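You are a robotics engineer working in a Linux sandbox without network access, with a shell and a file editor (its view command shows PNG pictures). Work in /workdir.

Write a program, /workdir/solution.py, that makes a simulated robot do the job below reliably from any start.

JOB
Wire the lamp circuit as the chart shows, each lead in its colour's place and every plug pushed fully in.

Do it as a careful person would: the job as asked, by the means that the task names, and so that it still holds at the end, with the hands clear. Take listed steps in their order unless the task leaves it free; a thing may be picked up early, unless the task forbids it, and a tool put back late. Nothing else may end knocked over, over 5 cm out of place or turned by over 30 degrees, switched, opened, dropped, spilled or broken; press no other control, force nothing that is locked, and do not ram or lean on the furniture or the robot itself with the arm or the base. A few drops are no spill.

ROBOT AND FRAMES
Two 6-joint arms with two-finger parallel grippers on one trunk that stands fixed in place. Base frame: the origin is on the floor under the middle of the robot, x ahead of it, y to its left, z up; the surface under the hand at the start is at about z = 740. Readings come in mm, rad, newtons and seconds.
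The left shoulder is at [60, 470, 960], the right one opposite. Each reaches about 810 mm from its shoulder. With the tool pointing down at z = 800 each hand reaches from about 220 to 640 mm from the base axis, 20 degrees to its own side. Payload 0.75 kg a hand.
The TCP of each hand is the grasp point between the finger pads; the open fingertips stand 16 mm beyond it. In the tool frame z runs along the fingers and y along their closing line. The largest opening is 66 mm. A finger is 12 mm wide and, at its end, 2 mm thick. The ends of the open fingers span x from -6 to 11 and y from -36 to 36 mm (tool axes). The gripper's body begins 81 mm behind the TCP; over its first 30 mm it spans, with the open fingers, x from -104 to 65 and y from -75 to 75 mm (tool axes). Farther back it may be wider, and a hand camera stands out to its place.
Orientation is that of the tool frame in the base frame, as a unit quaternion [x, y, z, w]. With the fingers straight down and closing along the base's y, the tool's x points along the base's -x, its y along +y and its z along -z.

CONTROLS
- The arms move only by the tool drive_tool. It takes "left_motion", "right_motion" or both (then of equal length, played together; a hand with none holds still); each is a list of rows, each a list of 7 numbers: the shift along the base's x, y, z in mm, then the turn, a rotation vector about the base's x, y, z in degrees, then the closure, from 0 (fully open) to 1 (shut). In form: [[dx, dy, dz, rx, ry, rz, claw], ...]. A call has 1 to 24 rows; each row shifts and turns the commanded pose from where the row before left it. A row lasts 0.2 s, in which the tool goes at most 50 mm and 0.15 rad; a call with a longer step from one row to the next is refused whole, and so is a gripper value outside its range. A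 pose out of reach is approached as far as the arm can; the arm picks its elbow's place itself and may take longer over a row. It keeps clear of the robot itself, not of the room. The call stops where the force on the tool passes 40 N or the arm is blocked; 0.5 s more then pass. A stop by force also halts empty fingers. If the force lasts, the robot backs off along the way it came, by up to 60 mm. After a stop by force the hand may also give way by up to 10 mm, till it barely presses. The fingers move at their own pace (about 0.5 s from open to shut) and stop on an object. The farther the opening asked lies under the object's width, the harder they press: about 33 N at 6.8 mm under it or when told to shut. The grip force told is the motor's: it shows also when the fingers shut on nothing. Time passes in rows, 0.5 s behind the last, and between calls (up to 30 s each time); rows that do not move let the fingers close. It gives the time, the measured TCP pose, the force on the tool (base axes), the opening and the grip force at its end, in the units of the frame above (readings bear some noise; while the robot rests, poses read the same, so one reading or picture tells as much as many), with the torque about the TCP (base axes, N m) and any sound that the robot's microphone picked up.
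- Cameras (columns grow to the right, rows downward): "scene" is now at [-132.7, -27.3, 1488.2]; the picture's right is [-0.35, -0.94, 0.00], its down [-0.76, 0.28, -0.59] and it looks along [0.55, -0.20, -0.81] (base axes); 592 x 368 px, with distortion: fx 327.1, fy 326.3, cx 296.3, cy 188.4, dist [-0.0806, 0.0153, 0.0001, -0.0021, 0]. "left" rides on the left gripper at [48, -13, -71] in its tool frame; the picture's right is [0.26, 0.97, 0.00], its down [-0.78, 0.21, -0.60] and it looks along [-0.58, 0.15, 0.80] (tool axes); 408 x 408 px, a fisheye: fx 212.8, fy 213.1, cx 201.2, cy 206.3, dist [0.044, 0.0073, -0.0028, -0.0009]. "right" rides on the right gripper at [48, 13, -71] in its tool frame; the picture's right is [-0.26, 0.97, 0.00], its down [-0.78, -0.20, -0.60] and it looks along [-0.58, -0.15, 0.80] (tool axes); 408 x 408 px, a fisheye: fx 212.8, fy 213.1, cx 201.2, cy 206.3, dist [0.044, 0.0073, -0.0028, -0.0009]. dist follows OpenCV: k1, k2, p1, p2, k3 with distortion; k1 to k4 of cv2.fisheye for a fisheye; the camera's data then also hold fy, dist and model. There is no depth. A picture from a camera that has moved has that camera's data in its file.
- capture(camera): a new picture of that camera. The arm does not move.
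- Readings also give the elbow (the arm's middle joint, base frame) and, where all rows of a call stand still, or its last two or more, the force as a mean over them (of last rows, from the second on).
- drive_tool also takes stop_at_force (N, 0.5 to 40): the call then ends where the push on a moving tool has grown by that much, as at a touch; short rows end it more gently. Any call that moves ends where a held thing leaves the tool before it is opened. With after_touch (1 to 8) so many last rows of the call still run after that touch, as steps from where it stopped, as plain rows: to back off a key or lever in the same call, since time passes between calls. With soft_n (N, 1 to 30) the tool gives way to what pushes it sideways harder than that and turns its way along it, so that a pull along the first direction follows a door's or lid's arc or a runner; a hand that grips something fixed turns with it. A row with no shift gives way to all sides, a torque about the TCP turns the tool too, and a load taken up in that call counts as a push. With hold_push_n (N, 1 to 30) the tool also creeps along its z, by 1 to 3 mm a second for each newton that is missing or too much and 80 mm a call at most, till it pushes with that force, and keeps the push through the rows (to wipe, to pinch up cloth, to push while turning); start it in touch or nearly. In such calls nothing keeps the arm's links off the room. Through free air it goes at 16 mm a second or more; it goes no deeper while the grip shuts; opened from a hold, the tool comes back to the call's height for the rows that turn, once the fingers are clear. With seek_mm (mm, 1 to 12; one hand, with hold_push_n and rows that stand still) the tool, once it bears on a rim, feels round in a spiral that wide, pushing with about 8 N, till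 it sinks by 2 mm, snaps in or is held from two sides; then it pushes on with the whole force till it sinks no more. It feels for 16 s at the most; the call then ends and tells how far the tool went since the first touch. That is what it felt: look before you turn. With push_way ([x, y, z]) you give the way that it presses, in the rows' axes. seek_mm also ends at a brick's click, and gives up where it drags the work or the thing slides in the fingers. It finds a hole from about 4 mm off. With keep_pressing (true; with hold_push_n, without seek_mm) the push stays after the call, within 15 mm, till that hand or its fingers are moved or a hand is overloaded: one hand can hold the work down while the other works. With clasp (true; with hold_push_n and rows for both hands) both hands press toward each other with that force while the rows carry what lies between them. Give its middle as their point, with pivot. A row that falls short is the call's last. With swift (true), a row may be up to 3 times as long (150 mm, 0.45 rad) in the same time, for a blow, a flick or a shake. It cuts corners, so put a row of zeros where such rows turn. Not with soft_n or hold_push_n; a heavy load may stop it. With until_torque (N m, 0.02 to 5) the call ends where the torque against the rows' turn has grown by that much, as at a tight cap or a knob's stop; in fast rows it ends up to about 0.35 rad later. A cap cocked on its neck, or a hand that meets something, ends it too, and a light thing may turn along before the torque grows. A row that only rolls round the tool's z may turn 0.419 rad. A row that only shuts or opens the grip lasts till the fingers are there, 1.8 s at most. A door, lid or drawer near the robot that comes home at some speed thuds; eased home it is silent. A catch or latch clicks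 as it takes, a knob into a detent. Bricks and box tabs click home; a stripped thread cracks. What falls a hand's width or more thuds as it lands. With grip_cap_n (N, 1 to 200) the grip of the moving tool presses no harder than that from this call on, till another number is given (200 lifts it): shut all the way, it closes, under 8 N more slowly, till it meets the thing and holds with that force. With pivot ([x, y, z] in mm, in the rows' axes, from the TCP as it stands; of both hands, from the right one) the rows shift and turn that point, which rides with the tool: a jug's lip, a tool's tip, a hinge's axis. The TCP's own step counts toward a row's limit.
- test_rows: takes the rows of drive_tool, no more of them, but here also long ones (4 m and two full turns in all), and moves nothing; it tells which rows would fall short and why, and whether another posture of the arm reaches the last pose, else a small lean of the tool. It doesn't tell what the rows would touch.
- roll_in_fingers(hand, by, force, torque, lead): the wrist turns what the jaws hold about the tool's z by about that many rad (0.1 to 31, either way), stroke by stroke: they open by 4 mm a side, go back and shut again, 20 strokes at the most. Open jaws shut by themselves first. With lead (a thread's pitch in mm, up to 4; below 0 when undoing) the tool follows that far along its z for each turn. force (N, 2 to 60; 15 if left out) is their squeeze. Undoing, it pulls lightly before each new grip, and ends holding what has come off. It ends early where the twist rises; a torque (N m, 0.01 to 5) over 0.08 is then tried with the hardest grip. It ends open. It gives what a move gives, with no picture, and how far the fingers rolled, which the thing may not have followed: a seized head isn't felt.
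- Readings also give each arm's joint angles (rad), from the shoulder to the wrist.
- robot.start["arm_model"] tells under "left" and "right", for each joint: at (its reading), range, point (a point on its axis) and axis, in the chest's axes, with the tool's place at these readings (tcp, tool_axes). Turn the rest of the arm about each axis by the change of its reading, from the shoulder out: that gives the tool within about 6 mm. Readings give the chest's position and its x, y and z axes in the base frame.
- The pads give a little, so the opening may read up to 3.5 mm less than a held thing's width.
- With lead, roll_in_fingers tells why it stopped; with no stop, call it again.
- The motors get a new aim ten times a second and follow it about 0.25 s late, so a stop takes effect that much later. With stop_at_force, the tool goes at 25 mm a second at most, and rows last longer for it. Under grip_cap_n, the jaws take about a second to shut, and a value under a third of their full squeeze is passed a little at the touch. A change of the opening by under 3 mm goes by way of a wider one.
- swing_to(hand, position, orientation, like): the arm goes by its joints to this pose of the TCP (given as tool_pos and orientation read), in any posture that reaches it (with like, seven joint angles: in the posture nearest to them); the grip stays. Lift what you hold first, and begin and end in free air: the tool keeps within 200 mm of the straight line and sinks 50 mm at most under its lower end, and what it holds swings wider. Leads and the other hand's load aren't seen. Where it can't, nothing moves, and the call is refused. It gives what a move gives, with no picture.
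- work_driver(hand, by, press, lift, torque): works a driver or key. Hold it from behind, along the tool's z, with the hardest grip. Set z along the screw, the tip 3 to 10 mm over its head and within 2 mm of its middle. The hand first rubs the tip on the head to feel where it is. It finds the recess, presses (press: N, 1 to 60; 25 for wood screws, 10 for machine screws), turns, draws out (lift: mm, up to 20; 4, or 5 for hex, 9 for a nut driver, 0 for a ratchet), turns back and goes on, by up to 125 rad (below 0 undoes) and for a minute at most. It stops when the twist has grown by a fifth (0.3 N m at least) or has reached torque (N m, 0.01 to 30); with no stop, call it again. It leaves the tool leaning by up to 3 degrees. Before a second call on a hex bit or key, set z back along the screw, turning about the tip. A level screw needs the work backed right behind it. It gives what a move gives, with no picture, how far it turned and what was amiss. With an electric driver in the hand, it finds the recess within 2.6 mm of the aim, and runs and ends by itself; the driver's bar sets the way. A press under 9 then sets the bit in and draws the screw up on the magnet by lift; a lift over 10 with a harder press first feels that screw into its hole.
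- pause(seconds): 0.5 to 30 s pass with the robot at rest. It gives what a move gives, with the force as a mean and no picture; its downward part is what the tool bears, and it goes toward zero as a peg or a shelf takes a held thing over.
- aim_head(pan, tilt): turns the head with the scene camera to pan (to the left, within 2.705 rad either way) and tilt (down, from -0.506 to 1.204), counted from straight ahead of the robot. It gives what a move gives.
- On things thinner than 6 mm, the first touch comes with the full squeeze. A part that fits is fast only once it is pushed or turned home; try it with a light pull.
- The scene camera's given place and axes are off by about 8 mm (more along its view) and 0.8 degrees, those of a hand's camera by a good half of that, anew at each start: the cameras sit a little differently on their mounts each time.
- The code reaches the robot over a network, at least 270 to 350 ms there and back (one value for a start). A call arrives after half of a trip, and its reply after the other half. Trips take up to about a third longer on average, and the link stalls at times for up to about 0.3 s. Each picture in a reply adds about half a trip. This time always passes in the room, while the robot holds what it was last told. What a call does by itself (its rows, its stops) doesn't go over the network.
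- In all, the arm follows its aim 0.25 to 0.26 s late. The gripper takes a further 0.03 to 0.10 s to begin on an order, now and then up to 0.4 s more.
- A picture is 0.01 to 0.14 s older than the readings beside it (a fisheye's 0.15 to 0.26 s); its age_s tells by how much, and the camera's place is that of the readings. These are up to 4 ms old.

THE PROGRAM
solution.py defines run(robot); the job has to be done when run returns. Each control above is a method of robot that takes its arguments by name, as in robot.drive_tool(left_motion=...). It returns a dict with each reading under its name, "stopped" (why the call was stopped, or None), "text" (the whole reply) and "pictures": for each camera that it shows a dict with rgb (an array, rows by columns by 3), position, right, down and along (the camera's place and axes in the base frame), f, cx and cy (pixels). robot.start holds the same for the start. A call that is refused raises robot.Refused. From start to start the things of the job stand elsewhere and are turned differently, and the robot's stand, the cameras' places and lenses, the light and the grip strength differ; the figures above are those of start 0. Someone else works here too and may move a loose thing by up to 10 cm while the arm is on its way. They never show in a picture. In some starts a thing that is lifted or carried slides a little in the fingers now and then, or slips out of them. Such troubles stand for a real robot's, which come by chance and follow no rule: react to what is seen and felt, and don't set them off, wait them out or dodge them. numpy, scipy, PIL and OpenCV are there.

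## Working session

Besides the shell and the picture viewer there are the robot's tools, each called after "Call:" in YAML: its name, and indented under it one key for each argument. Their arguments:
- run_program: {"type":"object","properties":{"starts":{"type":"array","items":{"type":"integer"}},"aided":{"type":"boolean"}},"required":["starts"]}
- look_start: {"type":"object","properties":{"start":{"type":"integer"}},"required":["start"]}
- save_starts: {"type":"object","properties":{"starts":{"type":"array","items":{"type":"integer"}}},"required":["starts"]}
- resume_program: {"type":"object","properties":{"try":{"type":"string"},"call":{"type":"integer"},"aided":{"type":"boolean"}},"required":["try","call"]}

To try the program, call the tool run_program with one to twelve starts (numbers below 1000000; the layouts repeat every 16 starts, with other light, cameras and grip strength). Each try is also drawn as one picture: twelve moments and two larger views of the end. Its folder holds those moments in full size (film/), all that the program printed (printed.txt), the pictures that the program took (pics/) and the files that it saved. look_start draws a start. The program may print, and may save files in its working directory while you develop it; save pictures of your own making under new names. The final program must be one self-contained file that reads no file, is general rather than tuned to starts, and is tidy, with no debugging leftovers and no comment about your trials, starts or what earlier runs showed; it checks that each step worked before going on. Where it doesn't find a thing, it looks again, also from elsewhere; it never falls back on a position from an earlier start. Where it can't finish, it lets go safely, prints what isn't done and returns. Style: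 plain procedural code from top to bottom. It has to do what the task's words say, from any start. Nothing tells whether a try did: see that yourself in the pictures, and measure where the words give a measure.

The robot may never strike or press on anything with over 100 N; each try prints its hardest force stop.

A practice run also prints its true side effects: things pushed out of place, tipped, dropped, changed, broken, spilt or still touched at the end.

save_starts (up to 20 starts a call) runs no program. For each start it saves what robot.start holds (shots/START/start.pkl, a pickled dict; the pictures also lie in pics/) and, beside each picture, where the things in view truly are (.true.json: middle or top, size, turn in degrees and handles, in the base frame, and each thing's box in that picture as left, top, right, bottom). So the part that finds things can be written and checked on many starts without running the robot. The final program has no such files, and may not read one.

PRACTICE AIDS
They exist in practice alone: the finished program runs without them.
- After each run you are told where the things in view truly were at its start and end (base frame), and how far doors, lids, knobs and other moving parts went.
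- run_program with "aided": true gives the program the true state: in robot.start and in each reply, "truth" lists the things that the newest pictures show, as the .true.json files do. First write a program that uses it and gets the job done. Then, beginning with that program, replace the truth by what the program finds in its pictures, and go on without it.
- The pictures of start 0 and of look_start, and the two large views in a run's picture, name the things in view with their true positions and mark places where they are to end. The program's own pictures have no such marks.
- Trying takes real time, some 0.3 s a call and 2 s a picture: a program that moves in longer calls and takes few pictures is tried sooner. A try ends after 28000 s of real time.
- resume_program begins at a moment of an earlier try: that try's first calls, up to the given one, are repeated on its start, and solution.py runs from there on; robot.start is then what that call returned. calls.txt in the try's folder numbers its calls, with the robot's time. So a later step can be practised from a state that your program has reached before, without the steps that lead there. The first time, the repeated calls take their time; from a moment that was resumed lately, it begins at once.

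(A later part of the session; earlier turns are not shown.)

```bash
cd /workdir; sed -n 1,520p sol.py
```

```text
from types import SimpleNamespace

import cv2
import numpy as np
from numpy.lib.stride_tricks import sliding_window_view
from scipy.ndimage import gaussian_filter1d
from scipy.optimize import least_squares
from scipy.signal import find_peaks
from scipy.spatial.transform import Rotation

JOINTS = [0, 1, 3, 4, 5, 6]
FRICTION_BAND = np.array([3.0, 11.0, 6.0, 1.5, 1.5, 3.0]) / 1000
SAG = np.array([0.0, 10.0, -22.0, 0.0, 8.0, 0.0]) / 1000
ARM_SPREAD = np.r_[0.025, 0.025, 0.03, 0.04, 0.05, 0.04, [0.02] * 6, [3.0] * 3, [0.01] * 3, [1.0] * 3, [0.007] * 3]
STIFFNESS = np.array([80, 250, 250, 60, 175, 22]) * 1000.0
MOST_LEAD = 0.11
WORK_POSTURE = np.array([0.8, 0.4, 1.7, -0.2, 0.8, 1.0])


def turn(rotvec):
    return cv2.Rodrigues(np.asarray(rotvec, float))[0]


def pose(position=(0, 0, 0), axes=np.eye(3)):
    T = np.eye(4)
    T[:3, :3], T[:3, 3] = axes, position
    return T


def carry(T, points):
    return np.asarray(points, float) @ T[:3, :3].T + T[:3, 3]


def gap(A, B):
    """Shift and rotation vector that lead from pose B to pose A."""
    return np.r_[A[:3, 3] - B[:3, 3], Rotation.from_matrix(A[:3, :3] @ B[:3, :3].T).as_rotvec()]


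def near(A, B, distance, angle):
    d = gap(A, B)
    return np.linalg.norm(d[:3]) < distance and np.linalg.norm(d[3:]) < angle


def between(A, B, share):
    d = gap(B, A) * share
    return pose(A[:3, 3] + d[:3], turn(d[3:]) @ A[:3, :3])


def heading_of(T):
    return np.arctan2(T[1, 0], T[0, 0])


def hand_axes(heading, tilt):
    """Fingers down, leaning by tilt towards the heading (both in degrees)."""
    return turn([0, 0, np.radians(heading)]) @ turn([0, np.radians(180 - tilt), 0])


def chain(arm, q):
    """Tool pose and Jacobian of the ideal arm."""
    T, axes, points = np.eye(4), [], []
    for axis, point, angle in zip(arm.axes, arm.points, q - arm.home):
        axes.append(T[:3, :3] @ axis)
        points.append(carry(T, point))
        R = turn(axis * angle)
        T = T @ pose(point - R @ point, R)
    T = T @ arm.tool
    return T, np.vstack([np.cross(axes, T[:3, 3] - points).T, np.transpose(axes)])


def true_pose(arm, q, errors):
    """Tool pose of an arm with errors in its joints, its base and its flange."""
    T = chain(arm, q + errors[:6] + errors[6:12] * (q - WORK_POSTURE))[0]
    R, shoulder = turn(errors[15:18]), arm.points[1]
    return pose(shoulder - R @ shoulder + errors[12:15], R) @ T @ pose(errors[18:21], turn(errors[21:24]))


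def joints_for(arm, goal, q, errors=np.zeros(24)):
    """Joint readings near q at which the tool is at the goal, or None."""
    for _ in range(30):
        miss = gap(goal, true_pose(arm, q, errors))
        if np.abs(miss[:3]).max() < 0.005 and np.abs(miss[3:]).max() < 2e-5:
            return q
        step = np.linalg.lstsq(chain(arm, q + errors[:6])[1], miss, rcond=None)[0]
        q = q + step * min(1, 0.4 / np.abs(step).max())
    return None


def slack(arm, q):
    """How far (rad) the joints stay from their limits."""
    return np.minimum(q - arm.limits[:, 0], arm.limits[:, 1] - q).min()


def read_arm(arm, reply):
    arm.read = pose(reply[arm.name + "_tool_pos"], Rotation.from_quat(reply[arm.name + "_orientation"]).as_matrix())
    q = np.array(reply[arm.name + "_joint angles"])[JOINTS]
    T, jacobian = chain(arm, q)
    scale = np.array([1, 1, 1, 200, 200, 200])
    weighted = jacobian * scale[:, None]
    arm.q = q + np.linalg.solve(weighted.T @ weighted + np.eye(6), weighted.T @ (gap(arm.read, T) * scale))
    arm.width = reply[arm.name + "_gripper_width"]
    arm.force = np.array(reply[arm.name + "_wrist_force"])


def given_eye(camera):
    axes = np.transpose([camera["right"], camera["down"], camera["along"]])
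    return pose(camera["position"], Rotation.from_matrix(axes).as_matrix())


def make_arm(start, name):
    model, chest = start["arm_model"][name], np.array(start["chest position"])
    axes = np.array(model["axis"])[JOINTS]
    arm = SimpleNamespace(
        name=name, side=1 if name == "left" else -1, closure=0.0,
        axes=axes / np.linalg.norm(axes, axis=1)[:, None], points=np.array(model["point"])[JOINTS] + chest,
        home=np.array(model["at"])[JOINTS], limits=np.array(model["range"])[JOINTS],
        tool=pose(chest + model["tcp"], Rotation.from_matrix(np.transpose(model["tool_axes"])).as_matrix()),
        errors=np.zeros(24), sag=SAG.copy(), held=None, taken=None, parked=False)
    read_arm(arm, start)
    arm.aim, arm.lag = arm.read, np.zeros(6)
    arm.mount = np.linalg.inv(arm.read) @ given_eye(start["pictures"][name])
    return arm


def tool(arm):
    return true_pose(arm, arm.q, arm.errors)


def drive(w, arm, aims, closure=None, step=35, rest=0):
    """Lead the commanded pose through the aims; tells whether the arm followed to the end."""
    arm.closure = arm.closure if closure is None else closure
    rows, way = [], [arm.aim]
    for aim in aims:
        d = gap(aim, way[-1])
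        n = int(max(np.linalg.norm(d[:3]) / step, np.linalg.norm(d[3:]) / 0.12)) + 1
        rows += [np.r_[d[:3] / n, np.degrees(d[3:] / n), arm.closure].tolist()] * n
        way += [between(way[-1], aim, (i + 1) / n) for i in range(n)]
    rows += [[0, 0, 0, 0, 0, 0, arm.closure]] * rest
    for first in range(0, len(rows), 24):
        reply = w.robot.drive_tool(**{arm.name + "_motion": rows[first:first + 24]})
        read_arm(arm, reply)
        w.snapped = w.snapped or "snap" in reply["text"]
        arm.aim = way[min(first + 24, len(way) - 1)]
        aimed = joints_for(arm, arm.aim, arm.q)
        # After a stop, or short of a pose that it can't reach, the robot goes on from where the tool is.
        if reply["stopped"] or aimed is None or np.abs(aimed - arm.q).max() > 0.2:
            arm.aim, arm.lag = arm.read, np.zeros(6)
            return False
        arm.lag = aimed - arm.q
    return True


def travel(w, arm, goals, **options):
    """Go through the goals, allowing for the joints' sag and friction."""
    q, aims = arm.q, []
    for goal in goals:
        q, last = joints_for(arm, goal, q, arm.errors), q
        if q is None or slack(arm, q) < -0.03:
            return False
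        way = np.clip((q - last) / 0.01, -1, 1)
        aims.append(chain(arm, q + arm.sag + way * FRICTION_BAND)[0])
    arm.parked = False
    done = drive(w, arm, aims, **options)
    if done:
        arm.sag = np.where(np.abs(way) > 0.5, arm.lag - way * FRICTION_BAND, arm.sag)
    return done


def shifted(T, shift):
    return pose(shift) @ T


def advance(w, arm, shift, **options):
    """A short step without a turn, for the last stretch of an approach."""
    return drive(w, arm, [shifted(arm.aim, arm.read[:3, :3] @ tool(arm)[:3, :3].T @ shift)], **options)

TABLE = 740.0
BARE_WOOD = np.mgrid[280:420:5, -200:200:5, TABLE:TABLE + 1][..., 0].transpose(1, 2, 0)
SOCKET_HEIGHT = 42.0
RED, BLACK, YELLOW, BLUE = (125, 25, 15), (22, 19, 15), (150, 110, 12), (30, 55, 105)
BOXES = [
    SimpleNamespace(name="switch", width=104, height=80, pitch=44, rings=(YELLOW, YELLOW), face=(130, 118, 90),
                    lid=(0.09, 0.26, 0.49)),
    SimpleNamespace(name="supply", width=130, height=110, pitch=48, rings=(RED, BLACK), face=(30, 42, 58),
                    lid=(-0.95, -0.5, 0.15)),
    SimpleNamespace(name="ammeter", width=130, height=125, pitch=48, rings=(RED, BLACK), face=(62, 57, 52),
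                    lid=(-0.14, 0.08, 0.44)),
    SimpleNamespace(name="lamp", width=104, height=80, pitch=44, rings=(BLUE, BLUE), face=(34, 58, 32),
                    lid=(-0.72, -0.13, -0.09))]
BOX_DEPTH = 120.0
RING_RADII = [2.2, 3.0, 7.7, 8.2]
SOCKETS = [(box, right) for box in range(4) for right in (0, 1)]
JOINT_DROOP = [0, -0.012, 0.02, 0, -0.03, 0]
COLOURS = ("red", "blue", "yellow", "black")
# How much of the red, green and blue light each of the chart's inks takes from the paper.
INKS = {"red": (0.45, 0.9, 1), "blue": (1, 0.85, 0.55), "yellow": (0.3, 0.45, 1), "black": (0.87, 0.9, 1)}
AGAINST_WOOD = {"red": (-0.7, 0.7, 0), "blue": (0.5, 0, -0.5), "yellow": (0, 0, 1.5), "pin": (1, 0, -1)}
# Pin, body, relief and cable as sections: place behind the tip, half width, radius of the corners.
PLUG = [[(0, 1.35, 1.35), (5.5, 1.8, 1.8), (16.5, 1.8, 1.8)],
        [(16.5, 5.1, 2.3), (17.1, 5.7, 2.9), (45.8, 5.7, 2.9), (46.4, 5.1, 2.3)],
        [(46.4, 4.9, 4.9), (59.3, 2.6, 2.6)], [(59.3, 2, 2), (66, 2, 2)]]
PIN = 16.5
PIN_DROOP = np.array([0, 0.6])
HALO = {"red": 0.2, "blue": 0.3, "yellow": 1.1, "black": 0.35, "pin": -0.1}
LYING_SPREAD = np.array([4, 3, 1.5, 0.02, 0.03, 0.15])
HELD_SPREAD = np.array([2.5, 0.4, 2.0, 0.02, 0.06, 0.015])
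SEATED_SPREAD = np.array([4, 3, 1.0, 0.1, 0.02, 0.1])
OPENING = 25.0
# Ways to hold a plug: the hand's tilt, and how far the pin's tip stands ahead of the TCP.
GRIPS = [(20, 36), (15, 38), (25, 35), (10, 42), (30, 35), (20, 40)]
# Where to hold a plug that is only to be moved aside: body, its front, relief, cable.
HANDLES = [36, 26, 54, 66]
# The hand's tilt for that, and its turn against the plug.
STANCES = [(20, 0), (5, 0), (32, 0), (-10, 0), (45, 0), (-25, 0), (0, 30), (0, -30)]
CROWDED = 0.012
UP = np.array([0.0, 0.0, 1.0])
DECK = (185, 840)


def project(camera, points):
    """Pixels of points given in the camera's axes."""
    x, y, z = np.moveaxis(points, -1, 0)
    k = camera["dist"]
    if camera["model"] == "fisheye":
        r = np.hypot(x, y) + 1e-9
        t = np.arctan2(r, z)
        s = t * np.polyval([k[3], k[2], k[1], k[0], 1], t * t) / r
        u, v = x * s, y * s
    else:
        a, b = x / z, y / z
        r2 = a * a + b * b
        s = np.polyval([k[4], k[1], k[0], 1], r2)
        u = a * s + 2 * k[2] * a * b + k[3] * (r2 + 2 * a * a)
        v = b * s + k[2] * (r2 + 2 * b * b) + 2 * k[3] * a * b
    return np.stack([camera["f"] * u + camera["cx"], camera["fy"] * v + camera["cy"]], -1)


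def pixels(camera, eye, points):
    return project(camera, (points - eye[:3, 3]) @ eye[:3, :3])


def sample(image, uv):
    uv = uv.astype(np.float32)
    return cv2.remap(image, uv[..., 0], uv[..., 1], cv2.INTER_LINEAR)


def picture(w, name):
    camera = dict(w.robot.capture(camera=name)["pictures"][name])
    camera["image"] = camera["rgb"].astype(np.float32)
    camera["log"] = np.log(camera["image"] + 10)
    return camera


def table_grid(xs, ys, z):
    x, y = np.meshgrid(xs, ys, indexing="ij")
    return np.stack([x, y, np.full(x.shape, z)], -1)


def find_boxes(camera):
    """Middles of the boxes, from the colours of their lids in a scene picture; None if one is missing."""
    eye = given_eye(camera)
    wood = np.median(sample(camera["log"], pixels(camera, eye, BARE_WOOD)), (0, 1))
    middles = []
    for box in BOXES:
        grid = table_grid(np.arange(300, 780, 2), np.arange(-600, 600, 2), TABLE + box.height)
        d = sample(camera["log"], pixels(camera, eye, grid)) - wood - np.float32(box.lid)
        light = d.mean(2, keepdims=True)
        like = np.exp(-((d - light) ** 2).sum(2) / 0.1 ** 2 - (light[..., 0] / 0.22) ** 2)
        across = box.width // 2 | 1
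        inner, outer = cv2.blur(like, (across, 61)), cv2.blur(like, (across + 16, 77))
        score = 2 * inner - outer * (across + 16) * 77 / (across * 61)
        best = np.unravel_index(score.argmax(), score.shape)
        if score[best] < 0.3:
            return None
        middles.append(grid[best][:2])
    return np.array(middles)


def read_chart(camera, middles):
    """The colour for each socket, from the eight wires that leave the terminals on the chart; None if unclear."""
    x, y = middles.mean(0)
    ys, zs = np.meshgrid(y - np.arange(-245, 245, 1.5), TABLE + np.arange(120, 420, 2))
    chart = sample(camera["log"], pixels(camera, given_eye(camera), np.stack([0 * ys + x + 85, ys, zs], -1)))
    paper = cv2.morphologyEx(chart, cv2.MORPH_CLOSE, np.ones((1, 15), np.uint8))
    white = paper.min(2) > np.median(paper.min(2)) - 0.25
    ink = cv2.blur(paper - chart, (5, 3))
    upright = cv2.erode(ink.max(2) * white, np.ones((3, 1), np.uint8))
    inks = np.array([INKS[colour] / np.linalg.norm(INKS[colour]) for colour in COLOURS])
    readings = []
    for row, line in zip(ink, upright):
        colours = tuple(COLOURS[(inks @ row[i]).argmax()] for i in find_peaks(line, prominence=0.3, distance=12)[0])
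        if sorted(colours) == sorted(COLOURS * 2):
            readings.append(colours)
    best = max(readings, key=readings.count, default=None)
    return dict(zip(SOCKETS, best)) if readings.count(best) >= 3 else None


def finger_point(width, side, depth, front, outer):
    """A point on one of a finger's long edges, so far behind its end, in the tool frame."""
    x = -(2.1 + 0.354 * depth) if front else 7.5 + 0.197 * depth
    y = 1.59 + 0.435 * depth if outer else 0.09 + 0.092 * depth
    return np.array([x, side * (width / 2 + y), 16 - depth])


def finger_outline(width, mount):
    """Points on the fingers' outline, its direction there, and points inside it."""
    points, ways, insides = [], [], []
    for side in (1, -1):
        edges = [((2, False, True), (22, False, True), 14)]
        if side * mount[1, 3] < width / 2:
            edges += [((2, True, False), (32, True, False), 14), ((0, True, False), (0, False, False), 5)]
        else:
            edges += [((2, False, False), (22, False, False), 14)]
        for a, b, n in edges:
            a, b = finger_point(width, side, *a), finger_point(width, side, *b)
            points += list(np.linspace(a, b, n))
            ways += [(b - a) / np.linalg.norm(b - a)] * n
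            insides += [[1.8, side * (width / 2 + 2.5), 6]] * n
    return np.array(points), np.array(ways), np.array(insides)


def outline_pixels(camera, eye, outline):
    """Pixels of an outline and its outward normals there."""
    points, ways, insides = outline
    uv = pixels(camera, eye, points)
    normals = (pixels(camera, eye, points + ways) - uv)[:, ::-1] * [-1, 1]
    normals /= np.linalg.norm(normals, axis=1)[:, None]
    return uv, normals * np.sign(((uv - pixels(camera, eye, insides)) * normals).sum(1))[:, None]


def trace_edges(image, uv, normals, reach, least):
    """The steepest rise of the image along each normal, and whether it is a clear one."""
    along = np.arange(-reach - 2, reach + 2.01, 0.25)
    profile = sample(image, uv[:, None] + along[None, :, None] * normals[:, None])
    slope = gaussian_filter1d(profile, 3, axis=1, order=1) * 4
    i, j = np.arange(len(uv)), slope[:, 8:-8].argmax(1) + 8
    a, b, c = slope[i, j - 1], slope[i, j], slope[i, j + 1]
    clear = (b >= a) & (b >= c) & (b > least)
    shift = along[j] + 0.125 * (a - c) / np.minimum(a - 2 * b + c, -1e-6)
    return uv + normals * (shift * clear)[:, None], clear


def robust(e):
    return np.sign(e) * np.sqrt(np.log1p(e * e))


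def mount_guesses(nominal, views):
    """A few distinct shifts of the hand camera that put the fingers' outline between dark and light."""
    span = np.arange(-14, 14.1, 0.8)
    shifts = np.stack(np.meshgrid(span, span, np.arange(-20, 20.1, 2)), -1).reshape(-1, 3) @ nominal[:3, :3].T
    scores, guesses = np.zeros(len(shifts)), []
    for camera, width in views:
        outline = finger_outline(width, nominal)
        across = 2 * outline_pixels(camera, nominal, outline)[1]
        uv = pixels(camera, nominal, outline[0] - shifts[:, None])
        light = cv2.GaussianBlur(camera["log"].mean(2), (0, 0), 1)
        scores += np.minimum(sample(light, uv + across) - sample(light, uv - across), 0.8).mean(1)
    for _ in range(4):
        guesses.append(shifts[scores.argmax()])
        scores[np.linalg.norm(shifts - guesses[-1], axis=1) < 5] = -np.inf
    return guesses


def fit_mount(nominal, views, shift):
    """The hand camera's place on the tool, from the fingers in (picture, opening) views, and the share that fits."""
    def mount(v):
        return pose(nominal[:3, 3] + v[:3], turn(v[3:]) @ nominal[:3, :3])

    def misfit(v):
        return np.concatenate([((pixels(c, mount(v), p) - e) * n).sum(1) for c, p, e, n in found])

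    v = np.r_[shift, 0, 0, 0]
    for reach in (4, 3, 2):
        found, count = [], 0
        for camera, width in views:
            outline = finger_outline(width, mount(v))
            uv, normals = outline_pixels(camera, mount(v), outline)
            edge, clear = trace_edges(camera["image"].mean(2), uv, normals, reach, 6)
            found.append((camera, outline[0][clear], edge[clear], normals[clear]))
            count += len(uv)
        v = least_squares(lambda v: np.r_[robust(misfit(v) / 0.5), v[:3] / 6, v[3:] / 0.006], v, x_scale="jac").x
    return mount(v), (np.abs(misfit(v)) < 0.5).sum() / count


def cover(mask, camera, eye, corners):
    """Blank what a convex body with these corners hides."""
    corners = np.asarray(corners, float)
    lines = corners[:, None, None] + np.linspace(0, 1, 7)[:, None] * (corners[None] - corners[:, None])[:, :, None]
    for line in pixels(camera, eye, lines):
        hull = cv2.convexHull(np.round(line.reshape(-1, 2) * 8).astype(np.int32))
        cv2.fillConvexPoly(mask, hull, 0, shift=3)


def free_view(camera, mount, width):
    """1 where the hand camera sees past the gripper."""
    rows, columns = camera["image"].shape[:2]
    mask = np.zeros((rows, columns), np.uint8)
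    cv2.circle(mask, (int(camera["cx"]), int(camera["cy"])), 232, 1, -1)
    for side in (1, -1):
        for depths, bulge in (((0, 45), 0), ((45, 70), 45), ((70, 95), 60)):
            corners = [finger_point(width, side, d, front, outer) + np.array([0, side, 0]) * bulge * outer * (d > 45)
                       for d in depths for front in (True, False) for outer in (True, False)]
            cover(mask, camera, mount, corners)
    mask[rows - 25:] = 0
    return cv2.erode(mask, np.ones((5, 5), np.uint8), borderValue=0).astype(np.float32)


def socket_pose(state, socket):
    """Frame of socket (box, 0 for left or 1 for right): at its mouth, x into the box."""
    box, right = socket
    x, y, yaw = state[48 + 3 * box:51 + 3 * box]
    R = turn([0, 0, yaw])
    return pose(R @ [-BOX_DEPTH / 2, (0.5 - right) * BOXES[box].pitch, SOCKET_HEIGHT] + [x, y, TABLE], R)


def start_estimate(w, middles):
    """One Kalman state for both arms' errors and the boxes' places."""
    w.state = np.r_[np.zeros(48), np.c_[middles, np.zeros(4)].ravel()]
    w.spread = np.diag(np.r_[ARM_SPREAD, ARM_SPREAD, [5, 5, 0.06] * 4] ** 2)
    w.spread[48:, 48:] += np.kron(np.ones((4, 4)), np.diag([20.0, 14.0, 0.0]) ** 2)
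    for first, arm in zip((0, 24), w.arms):
        arm.part = slice(first, first + 24)
        arm.errors = w.state[arm.part]
        arm.errors[:6] = JOINT_DROOP
        arm.seen_at = arm.q


def loosen_box(w, box, shift, yaw):
    part = slice(48 + 3 * box, 51 + 3 * box)
    w.spread[part, part] += np.diag([shift, shift, yaw]) ** 2


def ring_template(face, colour, scale, blur):
    n = 2 * int(10.5 * scale) + 1
    span = (np.arange(4 * n) - (4 * n - 1) / 2) / 4 / scale
    zone = np.searchsorted(RING_RADII, np.hypot(*np.meshgrid(span, span)))
    fine = np.float32([(30, 22, 15), (85, 75, 60), colour, (125, 115, 95), face])[zone]
    return cv2.GaussianBlur(cv2.resize(fine, (n, n), interpolation=cv2.INTER_AREA), (0, 0), blur * scale)


def masked_match(image, weight, template):
    """Normalised correlation over the weighted pixels, and the share of the template that they cover."""
    def slide(a, b):
        return cv2.matchTemplate(np.ascontiguousarray(a, np.float32), np.ascontiguousarray(b, np.float32), cv2.TM_CCORR)

    span = np.linspace(-1, 1, len(template))
    disc = np.float32(np.hypot(*np.meshgrid(span, span)) <= 1.05)
    count = slide(weight, disc) + 1e-3
    both, first, second = 0, 0, 0
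    for a, b in zip(np.moveaxis(image - image.mean((0, 1)), 2, 0), np.moveaxis(template - template.mean((0, 1)), 2, 0)):
        sum_a, sum_b = slide(weight * a, disc), slide(weight, disc * b)
        both += slide(weight * a, disc * b) - sum_a * sum_b / count
        first += slide(weight * a * a, disc) - sum_a ** 2 / count
        second += slide(weight, disc * b * b) - sum_b ** 2 / count
    return both / np.sqrt(np.maximum(first * second, 1e4)), count / disc.sum()


def find_ring(camera, eye, mask, frame, socket, reach):
    """Pixel of a socket's ring within reach (mm) of the frame, with the match's quality; None if not there."""
    box = BOXES[socket[0]]
    scale, ample, least = (1.5, 0.8, 0.45) if reach > 12 else (3, 0.6, 0.35) if reach > 6 else (3, 0.25, 0.25)
    span = np.arange(-int((12 + reach) * scale), int((12 + reach) * scale) + 1) / scale
    y, z = np.meshgrid(span, span)
    uv = pixels(camera, eye, carry(frame, np.stack([0 * y, y, z], -1)))
    patch, weight = sample(camera["image"], uv), sample(mask, uv)
    blur = 0.9 * np.linalg.norm(frame[:3, 3] - eye[:3, 3]) / camera["f"]
    best = None
    for size in (0.8, 0.9, 1, 1.1, 1.22) if reach > 12 else (1,):
        template = ring_template(box.face, box.rings[socket[1]], scale * size, blur)
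        score, share = masked_match(patch, weight, template)
        merit = np.where(share > least, score - 0.4 * np.maximum(ample - share, 0), -1)[1:-1, 1:-1]
        i, j = np.unravel_index(merit.argmax(), merit.shape)
        around = score[i:i + 3, j:j + 3]
        if merit[i, j] < 0.75 or around[1, 1] < around.max() or best and around[1, 1] < best[1]:
            continue
        slope = np.array([around[1, 2] - around[1, 0], around[2, 1] - around[0, 1]]) / 2
        twist = (around[2, 2] + around[0, 0] - around[0, 2] - around[2, 0]) / 4
        bend = np.array([[around[1] @ [1, -2, 1], twist], [twist, around[:, 1] @ [1, -2, 1]]])
        spot = span[np.array([j, i]) + 1 + len(template) // 2] - np.clip(np.linalg.solve(bend, slope), -1, 1) / scale
        best = pixels(camera, eye, carry(frame, np.r_[0, spot])), around[1, 1], share[i + 1, j + 1]
    return best


def sight_model(w, arm, camera, socket):
    """Where the estimate puts a socket in the picture, and how that changes with the state."""
    def predict(state):
        return pixels(camera, true_pose(arm, arm.q, state[arm.part]) @ arm.mount, socket_pose(state, socket)[:3, 3])

    uv, slopes = predict(w.state), np.zeros((2, len(w.state)))
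    for i in np.r_[arm.part, 48 + 3 * socket[0]:51 + 3 * socket[0]]:
        slopes[:, i] = (predict(w.state + 1e-4 * (np.arange(len(w.state)) == i)) - uv) / 1e-4
    return uv, slopes


def sight_sockets(w, arm, camera, mask, sockets):
    """Correct the estimate by the rings in a hand's picture; gives the sockets that were seen."""
    joints = np.arange(arm.part.start, arm.part.start + 6)
    w.spread[joints, joints] += (0.0004 + 0.004 * np.minimum(np.abs(arm.q - arm.seen_at), 0.3)) ** 2
    arm.seen_at = arm.q
    seen = []
    for socket in sorted(sockets, key=lambda s: BOXES[s[0]].rings[s[1]] != RED):
        eye, frame = tool(arm) @ arm.mount, socket_pose(w.state, socket)
        ray = frame[:3, 3] - eye[:3, 3]
        distance = np.linalg.norm(ray)
        if distance > 300 or ray @ frame[:3, 0] < 0.48 * distance or ray @ eye[:3, 2] < 0.5 * distance:
            continue
        uv, slopes = sight_model(w, arm, camera, socket)
        doubt = slopes @ w.spread @ slopes.T
        reach = 2 + 3.5 * np.sqrt(np.linalg.eigvalsh(doubt)[1]) * distance / camera["f"]
        red = BOXES[socket[0]].rings[socket[1]] == RED
        ring = find_ring(camera, eye, mask, frame, socket, min(reach, 75 if red else 24)) if red or reach < 42 else None
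        if ring is None:
            continue
        noise = np.eye(2) * ((0.2 + 1.5 * max(0, 0.92 - ring[1])) / ring[2] + 0.01 * reach) ** 2
        if (ring[0] - uv) @ np.linalg.solve(doubt + noise + np.eye(2) * 0.25, ring[0] - uv) > 20:
            continue
        before = w.state.copy()
        for _ in range(3 if reach > 8 else 1):
            uv, slopes = sight_model(w, arm, camera, socket)
            gain = w.spread @ slopes.T @ np.linalg.inv(slopes @ w.spread @ slopes.T + noise)
            w.state[:] = before + gain @ (ring[0] - uv + slopes @ (w.state - before))
```

```bash
cd /workdir; sed -n 520,900p sol.py
```

```text
            w.state[:] = before + gain @ (ring[0] - uv + slopes @ (w.state - before))
        w.spread -= gain @ slopes @ w.spread
        seen.append(socket)
    return seen


def sight_seated(w, socket, plug):
    """Correct the estimate of a box by a plug that sticks in it."""
    frame, first = socket_pose(w.state, socket), 48 + 3 * socket[0]
    lever = frame[:2, 3] - w.state[first:first + 2]
    slopes = np.zeros((3, len(w.state)))
    slopes[:, first:first + 3] = [[1, 0, -lever[1]], [0, 1, lever[0]], [0, 0, 1]]
    gain = w.spread @ slopes.T @ np.linalg.inv(slopes @ w.spread @ slopes.T + np.diag([4, 1.5, 0.025]) ** 2)
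    w.state += gain @ np.r_[(carry(plug, [-PIN, 0, 0]) - frame[:3, 3])[:2], heading_of(plug) - heading_of(frame)]
    w.spread -= gain @ slopes @ w.spread


def ramp(value, low, high):
    return np.clip((value - low) / (high - low), 0, 1)


def likeness(tint, colour):
    """0 to 1 for how much pixels, given as log ratios to the wood, look like a lead of this colour."""
    warm, yellow, light = tint[..., 0] - tint[..., 1], tint[..., 1] - tint[..., 2], tint.mean(-1)
    if colour == "red":
        return ramp(warm, 0.25, 0.55)
    if colour == "yellow":
        return ramp(yellow, 0.2, 0.5) * ramp(warm, 0.45, 0.25)
    if colour == "blue":
        return ramp(warm + yellow, -0.6, -1.0)
    return ramp(light, -0.45, -0.8) * ramp(warm, 0.35, 0.15) * ramp(warm + yellow, -1.05, -0.8) * ramp(yellow, 0.45, 0.25)


def wood_tint(view, points):
    """The picture as log ratios to the wood at these points of the table."""
    uv = pixels(view.camera, view.eye, points)
    colours = sample(view.camera["log"], uv)
    wooden = (sample(view.mask, uv) > 0.5) & (colours[..., 0] - colours[..., 2] > 0.3)
    return view.camera["log"] - np.median(colours[wooden] if wooden.any() else colours[0], 0)


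def solid(sections):
    """Corners of a bar with rounded square sections, in the plug's frame: at its tip, x along the pin."""
    angles = np.radians(np.add.outer([0, 90, 180, 270], [1, 30, 60, 89]).ravel())
    ways = np.c_[np.cos(angles), np.sin(angles)]
    return np.vstack([np.c_[np.full(16, -back), np.sign(ways) * (half - radius) + ways * radius]
                      for back, half, radius in sections])


def plug_outline(camera, eye, mask, plug, with_pin):
    """Visible points of a plug's outline, their pixels and outward normals, and the part that each is on."""
    hulls, rows = [], []
    for part, sections in enumerate(PLUG):
        corners = solid(sections)
        uv = pixels(camera, eye, carry(plug, corners))
        order = cv2.convexHull(uv.astype(np.float32), returnPoints=False)[:, 0]
        hulls.append(uv[order].astype(np.float32))
        loop = np.c_[corners, uv][np.r_[order, order[0]]]
        length = np.r_[0, np.linalg.norm(np.diff(loop[:, 3:], axis=0), axis=1).cumsum()]
        at = np.arange(0, length[-1], 1.0 if part == 0 else 1.5)
        points = np.transpose([np.interp(at, length, column) for column in loop.T[:3]])
        uv = pixels(camera, eye, carry(plug, points))
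        normals = (np.roll(uv, -1, 0) - np.roll(uv, 1, 0))[:, ::-1] * [1, -1]
        rows.append(np.c_[points, uv, normals / np.linalg.norm(normals, axis=1)[:, None], np.full(len(at), part)])
    rows = np.vstack(rows[0 if with_pin else 1:3])
    beyond = rows[:, 3:5] + 2 * rows[:, 5:7]
    free = [all(cv2.pointPolygonTest(hull, tuple(b), True) < -1 for hull in hulls) for b in beyond]
    rows = rows[np.array(free) & (sample(mask, rows[None, :, 3:5])[0] > 0.99)]
    return rows[:, :3], rows[:, 3:5], rows[:, 5:7], rows[:, 7].astype(int)


def against_wood(camera, colour):
    """A picture that rises from a part of this colour to the wood around it."""
    image = camera["image"]
    if colour == "black":
        return 0.8 * np.ptp(image, axis=2) + 0.3 * image.mean(2)
    return image / (image.sum(2, keepdims=True) + 30) * 300 @ np.float32(AGAINST_WOOD[colour])


def fit_plug(camera, eye, mask, colour, guess, spread, with_pin=True):
    """Pose of a plug near the guess, from its outline against the wood, and the share of the outline that fits."""
    def place(v):
        return guess @ pose([-30, 0, 0]) @ pose(v[:3] * spread[:3], turn(v[3:] * spread[3:])) @ pose([30, 0, 0])

    images = [against_wood(camera, "pin"), against_wood(camera, colour)]
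    v = np.zeros(6)
    for reach in (7, 5, 3, 2.5, 2.5):
        points, uv, normals, parts = plug_outline(camera, eye, mask, place(v), with_pin)
        if len(points) < 20:
            return guess, 0.0
        (pin, pin_clear), (edge, clear) = [trace_edges(image, uv, normals, reach, 2.5) for image in images]
        edge, clear = np.where(parts[:, None] == 0, pin, edge), np.where(parts == 0, pin_clear & (reach < 4), clear)

        slopes = np.transpose([((pixels(camera, eye, carry(place(v + 0.01 * e), points)) - uv) * normals).sum(1) / 0.01
                               for e in np.eye(6)])[clear]
        wanted = (((edge - uv) * normals).sum(1) - np.where(parts == 0, HALO["pin"], HALO[colour]))[clear]
        change = np.zeros(6)
        for scale in np.geomspace(reach, 0.25 * reach, 6):
            weights = 0.5 / (scale ** 2 + (wanted - slopes @ change) ** 2)
            change = np.linalg.solve(slopes.T * weights @ slopes + np.eye(6), slopes.T * weights @ wanted - v)
        v = v + change
    return place(v), (np.abs(wanted - slopes @ change) < 0.9).sum() / len(points)


def lying(x, y, heading):
    """Pose of a plug whose body's middle lies there on the table."""
    return pose([x, y, TABLE + 6], turn([0, 0, heading])) @ pose([30, 0, 0])


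def middle(plug):
    return carry(plug, [-30, 0, 0])


def level(plug):
    return lying(*middle(plug)[:2], heading_of(plug))


def opening_at(ahead):
    return OPENING if ahead < 50 else 17.0


def plug_kernels(headings, cell):
    """For each heading, weights that favour a plug's body and relief on bare table."""
    x, y = np.meshgrid(*[np.arange(-22, 23) * cell] * 2, indexing="ij")
    kernels = []
    for heading in headings:
        a, b = x * np.cos(heading) + y * np.sin(heading), np.abs(y * np.cos(heading) - x * np.sin(heading))
        zones = [(1.0, (np.abs(a) < 14) & (b < 5.5)), (0.3, (np.abs(a + 24) < 7) & (b < 2.5)),
                 (-1.0, (np.abs(a) < 20) & (np.abs(b - 14) < 3)), (-0.4, (np.abs(a - 26) < 6) & (b < 7)),
                 (-0.3, (np.abs(a + 27) < 5) & (np.abs(b - 8) < 2.5))]
        kernels.append(sum(gain * zone / zone.sum() for gain, zone in zones).ravel())
    return np.float32(kernels)


def spot_plugs(view, colour, xs, ys):
    """Rough poses of what look like plugs of one colour on this part of the table, with their scores."""
    cell, headings = 1.5, np.radians(np.arange(-180, 180, 10))
    grid = table_grid(np.arange(*xs, cell), np.arange(*ys, cell), TABLE + 7)
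    uv = pixels(view.camera, view.eye, grid)
    like = np.float32(likeness(sample(wood_tint(view, grid), uv), colour) * (sample(view.mask, uv) > 0.5))
    spots = cv2.blur(like, (5, 5)) - cv2.blur(like, (25, 25)) > 0.35
    scores = sliding_window_view(np.pad(like, 22), (45, 45))[spots].reshape(-1, 45 * 45) @ plug_kernels(headings, cell).T
    places, plugs = grid[spots], []
    while len(scores) and scores.max() > 0.5:
        spot, heading = np.unravel_index(scores.argmax(), scores.shape)
        plugs.append((lying(*places[spot, :2], headings[heading]), scores.max()))
        scores[np.all(np.abs(carry(np.linalg.inv(plugs[-1][0]), places) + [50, 0, 0]) < [55, 11, 10], axis=1)] = 0
    return plugs


def best_fit(view, eye, colour, guesses, spread, with_pin=True):
    fits = [fit_plug(view.camera, eye, view.mask, colour, guess, spread, with_pin) for guess in guesses]
    return max(fits, key=lambda fit: fit[1])


def find_plugs(view, colour):
    """Poses of the plugs of one colour that lie on the table, wholly in a hand's picture."""
    plugs = []
    for guess, score in spot_plugs(view, colour, view.eye[0, 3] + [-130, 210], view.eye[1, 3] + [-190, 190]):
        if score > 0.65:
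            ways = guess, lying(*middle(guess)[:2], heading_of(guess) + np.pi)
            fits = [fit_plug(view.camera, view.eye, view.mask, colour, way, LYING_SPREAD) for way in ways]
            plug = max(fits, key=lambda fit: fit[1] + 0.05 * (fit[0][0, 0] + fit[0][:3, 0] @ guess[:3, 0]))[0]
            axis = pixels(view.camera, view.eye, carry(plug, np.linspace([-30, 0, 0], [-55, 0, 0], 8)))
            least = 0.5 if plug[0, 0] > 0 else 0.7
            if max(share for _, share in fits) > least and sample(view.mask, axis[None]).min() > 0.5:
                plugs.append(plug)
    return plugs


def other_leads(view, colour, plug):
    """1 where the picture shows a lead of another colour, on the wood around this plug."""
    tint = wood_tint(view, carry(plug, table_grid(np.arange(-100, 20, 3), np.arange(-60, 61, 3), -6)))
    likes = {other: likeness(tint, other) for other in COLOURS}
    likes["black"] *= ramp(tint[..., 0] - tint[..., 2], -0.2, -0.35)
    return np.float32(np.max([likes[other] for other in COLOURS if other != colour], 0) * view.mask)


def taken_up(view, colour, plug, zones):
    """The share that other leads take up in a hand's picture, for each (from, to, half width) zone along a plug."""
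    others = cv2.morphologyEx(other_leads(view, colour, plug), cv2.MORPH_OPEN, np.ones((3, 3), np.uint8))
    grids = [np.vstack([table_grid(np.arange(rear, front + 1), np.linspace(-half, half, 31), z) for z in (-3, 6)])
             for rear, front, half in zones]
    return np.array([sample(others, pixels(view.camera, view.eye, carry(plug, grid))).mean() for grid in grids])


def crowding(view, colour, plug):
    """For each of the handles, how much of the fingers' landing place is taken up."""
    return taken_up(view, colour, plug, [(-7 - ahead, 13 - ahead, opening_at(ahead) / 2 + 4) for ahead in HANDLES])


def box_pose(w, box):
    x, y, yaw = w.state[48 + 3 * box:51 + 3 * box]
    return pose([x, y, TABLE], turn([0, 0, yaw]))


def box_corners(box, margin):
    return np.array([[x * (BOX_DEPTH / 2 + margin), y * (BOXES[box].width / 2 + margin), z]
                     for x in (-1, 1) for y in (-1, 1) for z in (0, BOXES[box].height)])


def clearance(w, goal, width):
    """Least distance of the gripper at this pose from the boxes and from the robot's deck."""
    fingers = [finger_point(width, side, depth, front, True)
               for side in (1, -1) for depth in range(0, 96, 12) for front in (True, False)]
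    body = [[x, side * y, z] for side in (1, -1)
            for x, y, z in ((-104, 30, -81), (-70, 30, -81), (-40, 75, -81), (40, 75, -81), (70, 30, -90))]
    points = carry(goal, fingers + body)
    least = np.maximum(points[:, 0] - DECK[0], points[:, 2] - DECK[1]).min()
    for box in range(4):
        beyond = np.abs(carry(np.linalg.inv(box_pose(w, box)), points)) - box_corners(box, 0)[-1]
        least = min(least, beyond.max(1).min())
    return least


def past_plug(w, socket, goal):
    """Distance of the opened fingers at this tool pose from a plug in a socket."""
    x, y, z = carry(np.linalg.inv(goal) @ socket_pose(w.state, socket), np.linspace([0, 0, 0], [-45, 0, 0], 7)).T
    front, rear = [finger_point(OPENING, 1, 16 - z, edge, True) for edge in (True, False)]
    return np.max([z - 16, front[0] - x, x - rear[0], np.abs(y) - rear[1] - np.maximum(-29 - z, 0)], 0).min() - 6


def strain(w, arm, goal, width=OPENING):
    """How awkward a tool pose is for an arm: over 100 where it is out of the question."""
    room = clearance(w, goal, width)
    for socket in w.seated if goal[2, 3] < TABLE + SOCKET_HEIGHT else []:
        room = min(room, past_plug(w, socket, goal) + 3)
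    q = joints_for(arm, goal, WORK_POSTURE, arm.errors) if room > 3 and abs(heading_of(goal)) > 0.9 else None
    if q is None or q[2] < 0.55 or q[4] < 0.15 or slack(arm, q) < 0.06:
        return 1000.0
    return (np.maximum([(q[1] - 1.0) / 0.1, (1.1 - q[2]) / 0.3, (0.5 - q[4]) / 0.15, (10 - room) / 4], 0) ** 2).sum()


def grip_pose(tilt, ahead, skew=0):
    """Tool pose in the frame of a lying plug, with the fingertips on the table on both sides of it."""
    lean = np.radians(tilt)
    return pose([-ahead, 0, 16 * np.cos(lean) + max(7.5 * np.sin(lean), 0) - 6], hand_axes(skew, tilt))


def best_roll(w, arm, socket, grip):
    """Strain and turn about the pin with which an arm best pushes a plug, held so, into a socket."""
    frame, options = socket_pose(w.state, socket), []
    for degrees in (0, 10, 20, 30):
        roll = pose(axes=turn([-arm.side * np.radians(degrees), 0, 0]))
        options.append(((degrees / 15) ** 2 + strain(w, arm, frame @ pose([PIN, 0, 0]) @ roll @ grip), degrees, roll))
    return min(options)[::2]


def pin_hidden(arm, grip):
    """How far (mm) the line from the camera to the pin's far side cuts into the nearer finger."""
    cut = 0
    for x, y, z in np.linspace(np.linalg.inv(grip)[:3, 3], arm.mount[:3, 3], 40):
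        front, rear = [finger_point(12, 1, 16 - z, edge, False) for edge in (True, False)]
        if front[0] < x < rear[0]:
            cut = max(cut, abs(y) + 1.5 - rear[1])
    return cut


def setbacks(w, socket, arm, ahead):
    """Cost of using an arm that is parked, or an arm or a hold with which the work on a socket has gone wrong."""
    return 0.5 * arm.parked + 2 * w.missed.count((socket, arm.name)) + w.missed.count((socket, ahead))


def plan_grip(w, plug, socket):
    """Cost, arm and grip with which to take a lying plug to its socket."""
    options = []
    for arm in w.arms:
        for rank, (tilt, ahead) in enumerate(GRIPS):
            grip = grip_pose(tilt, ahead)
            cost = 0.2 * rank + pin_hidden(arm, grip) + strain(w, arm, plug @ grip)
            if cost < 100:
                cost += best_roll(w, arm, socket, grip)[0] + setbacks(w, socket, arm, ahead)
            options.append((cost, arm, grip))
    return min(options, key=lambda option: option[0])


def hindrance(w, socket, colour, plug):
    """0 to 1 for how much the lead that is to hang from a socket would be in the way of a plug of this colour."""
    if w.chart[socket] == colour:
        return 0.0
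    ends = [socket_pose(w.state, other)[:2, 3] for other in SOCKETS if w.chart[other] == w.chart[socket]]
    mouth = socket_pose(w.state, socket)[:2, 3]
    half = np.mean(ends, 0)[1] - mouth[1]
    corners = mouth + [[-40, 0], [-100, 0], [-125, 30 * np.sign(half)], [-125, half]]
    cable = np.linspace(corners[:-1], corners[1:], 20)
    return max(ramp(np.linalg.norm(cable - carry(plug, [-34, 0, 0])[:2], axis=2).min(), 40, 22),
               ramp(past_plug(w, socket, plug @ grip_pose(25, 35)), 8, 0))


def free_places(w, scene, job, plug, ahead):
    """Places near a plug and towards its socket where it would lie clear of other leads, now and later, with their costs."""
    others = other_leads(scene, job.colour, plug)
    mouths = np.array([socket_pose(w.state, socket)[:2, 3] for socket in SOCKETS])
    around, options = table_grid(np.arange(-66, 0, 2), np.arange(-30, 31, 2), -3), []
    loose = np.reshape([middle(other.plug) for other in scene.jobs if other is not job], (-1, 1, 3))
    for x, y, _ in table_grid(np.arange(-96, 97, 8), np.arange(-72, 73, 8), 0).reshape(-1, 3) + middle(plug):
        place, face = lying(x, y, 0), mouths[np.abs(mouths[:, 1] - y).argmin(), 0]
        distance = np.linalg.norm(middle(place) - middle(plug))
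        if 295 < x < face - 54 and mouths[-1, 1] - 60 < y < mouths[0, 1] + 40 and distance > 15:
            way = np.linspace(carry(plug, [-ahead, 0, -3]), carry(place, [-ahead, 0, -3]), 50)[None, 8:]
            trail = carry(place, np.linspace([0, 0, 0], [-120, 0, 0], 13))
            cost = (25 * sample(others, pixels(scene.camera, scene.eye, carry(place, around))).mean()
                    + 0.7 * sample(others, pixels(scene.camera, scene.eye, way)).max()
                    + distance / 200 + abs(y - mouths[SOCKETS.index(job.socket), 1]) / 100
                    + 2 * ramp(np.linalg.norm(loose - trail, axis=2).min(initial=45), 45, 25)
                    + 2 * max(hindrance(w, socket, job.colour, place) for socket in SOCKETS))
            options.append((cost, place))
    return sorted(options, key=lambda option: option[0])


def plan_move(w, scene, job, plug, crowd):
    """Arm, grip and place with which to move a plug to where it is easier to take; None if there are none."""
    failures = np.array([w.missed.count((job.socket, ahead)) for ahead in HANDLES])
    for ahead in np.array(HANDLES)[np.argsort(crowd + 0.003 * np.arange(len(HANDLES)) + 0.01 * failures)]:
        grips = [(abs(tilt - 20) / 15 + abs(skew) / 10, arm, grip_pose(tilt, ahead, skew))
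                 for arm in w.arms for tilt, skew in STANCES]
        grips = [(cost + setbacks(w, job.socket, arm, ahead) + strain(w, arm, plug @ grip), arm, grip) for cost, arm, grip in grips]
        grips = [option for option in grips if option[0] < 100]
        for _, place in free_places(w, scene, job, plug, ahead)[:120] if grips else []:
            options = [(cost + strain(w, arm, place @ grip), arm, grip) for cost, arm, grip in grips]
            cost, arm, grip = min(options, key=lambda option: option[0])
            if cost < 100 and plan_grip(w, place, job.socket)[0] < 100:
                return arm, grip, place
    return None


def plan(w, scene, job, plug, crowd, aside):
    """Arm and grip for a plug, with a place for it where it can't go straight to its socket; None if there is no way."""
    if not aside and crowd[0] < CROWDED:
        cost, arm, grip = plan_grip(w, plug, job.socket)
        if cost < 100:
            return arm, grip, None
    return plan_move(w, scene, job, plug, crowd)


def closure_for(width):
    return 1 - width / 66


def raised(T, z):
    return shifted(T, UP * max(0, z - T[2, 3]))


def cross_to(w, arm, goal, **options):
    """Go to a pose by a way that stays over the plugs and clear of the boxes, and doesn't wind the wrist up."""
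    for z in (825, 860, 900):
        first, last = raised(tool(arm), z), raised(goal, z)
        half = between(first, last, 0.5)
        if np.linalg.norm(gap(first, last)[3:]) > 1.7:
            half[:3, :3] = hand_axes(0, 0)
        way = [between(first, half, 0.5), half, between(half, last, 0.5)]
        if min(clearance(w, T, 66) for T in way) > 20:
            break
    return travel(w, arm, [first, *way, last, goal], **options)


def park_pose(arm):
    return pose([300, 450 * arm.side, 1000], hand_axes(0, 0))


def take_turn(w, arm):
    """Park every arm but this one."""
    for other in w.arms:
        if other is not arm and not other.parked:
            other.parked = any(cross_to(w, other, park_pose(other)) for _ in range(2))


def look(w, arm):
    """A picture of a hand's camera, which also corrects the estimate; with its place and its free part."""
    camera = picture(w, arm.name)
    mask = free_view(camera, arm.mount, arm.width)
    free = np.ones_like(mask)
    for sections in PLUG if arm.held is not None else []:
        cover(free, camera, arm.mount, carry(arm.held, solid(sections)[::2]))
    free = mask * cv2.erode(free, np.ones((5, 5), np.uint8))
    seen = sight_sockets(w, arm, camera, free, [socket for socket in SOCKETS if socket not in w.seated])
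    w.sighted.update(seen)
    eye = tool(arm) @ arm.mount
    return SimpleNamespace(camera=camera, eye=eye, mask=mask, free=free, seen=seen)
```

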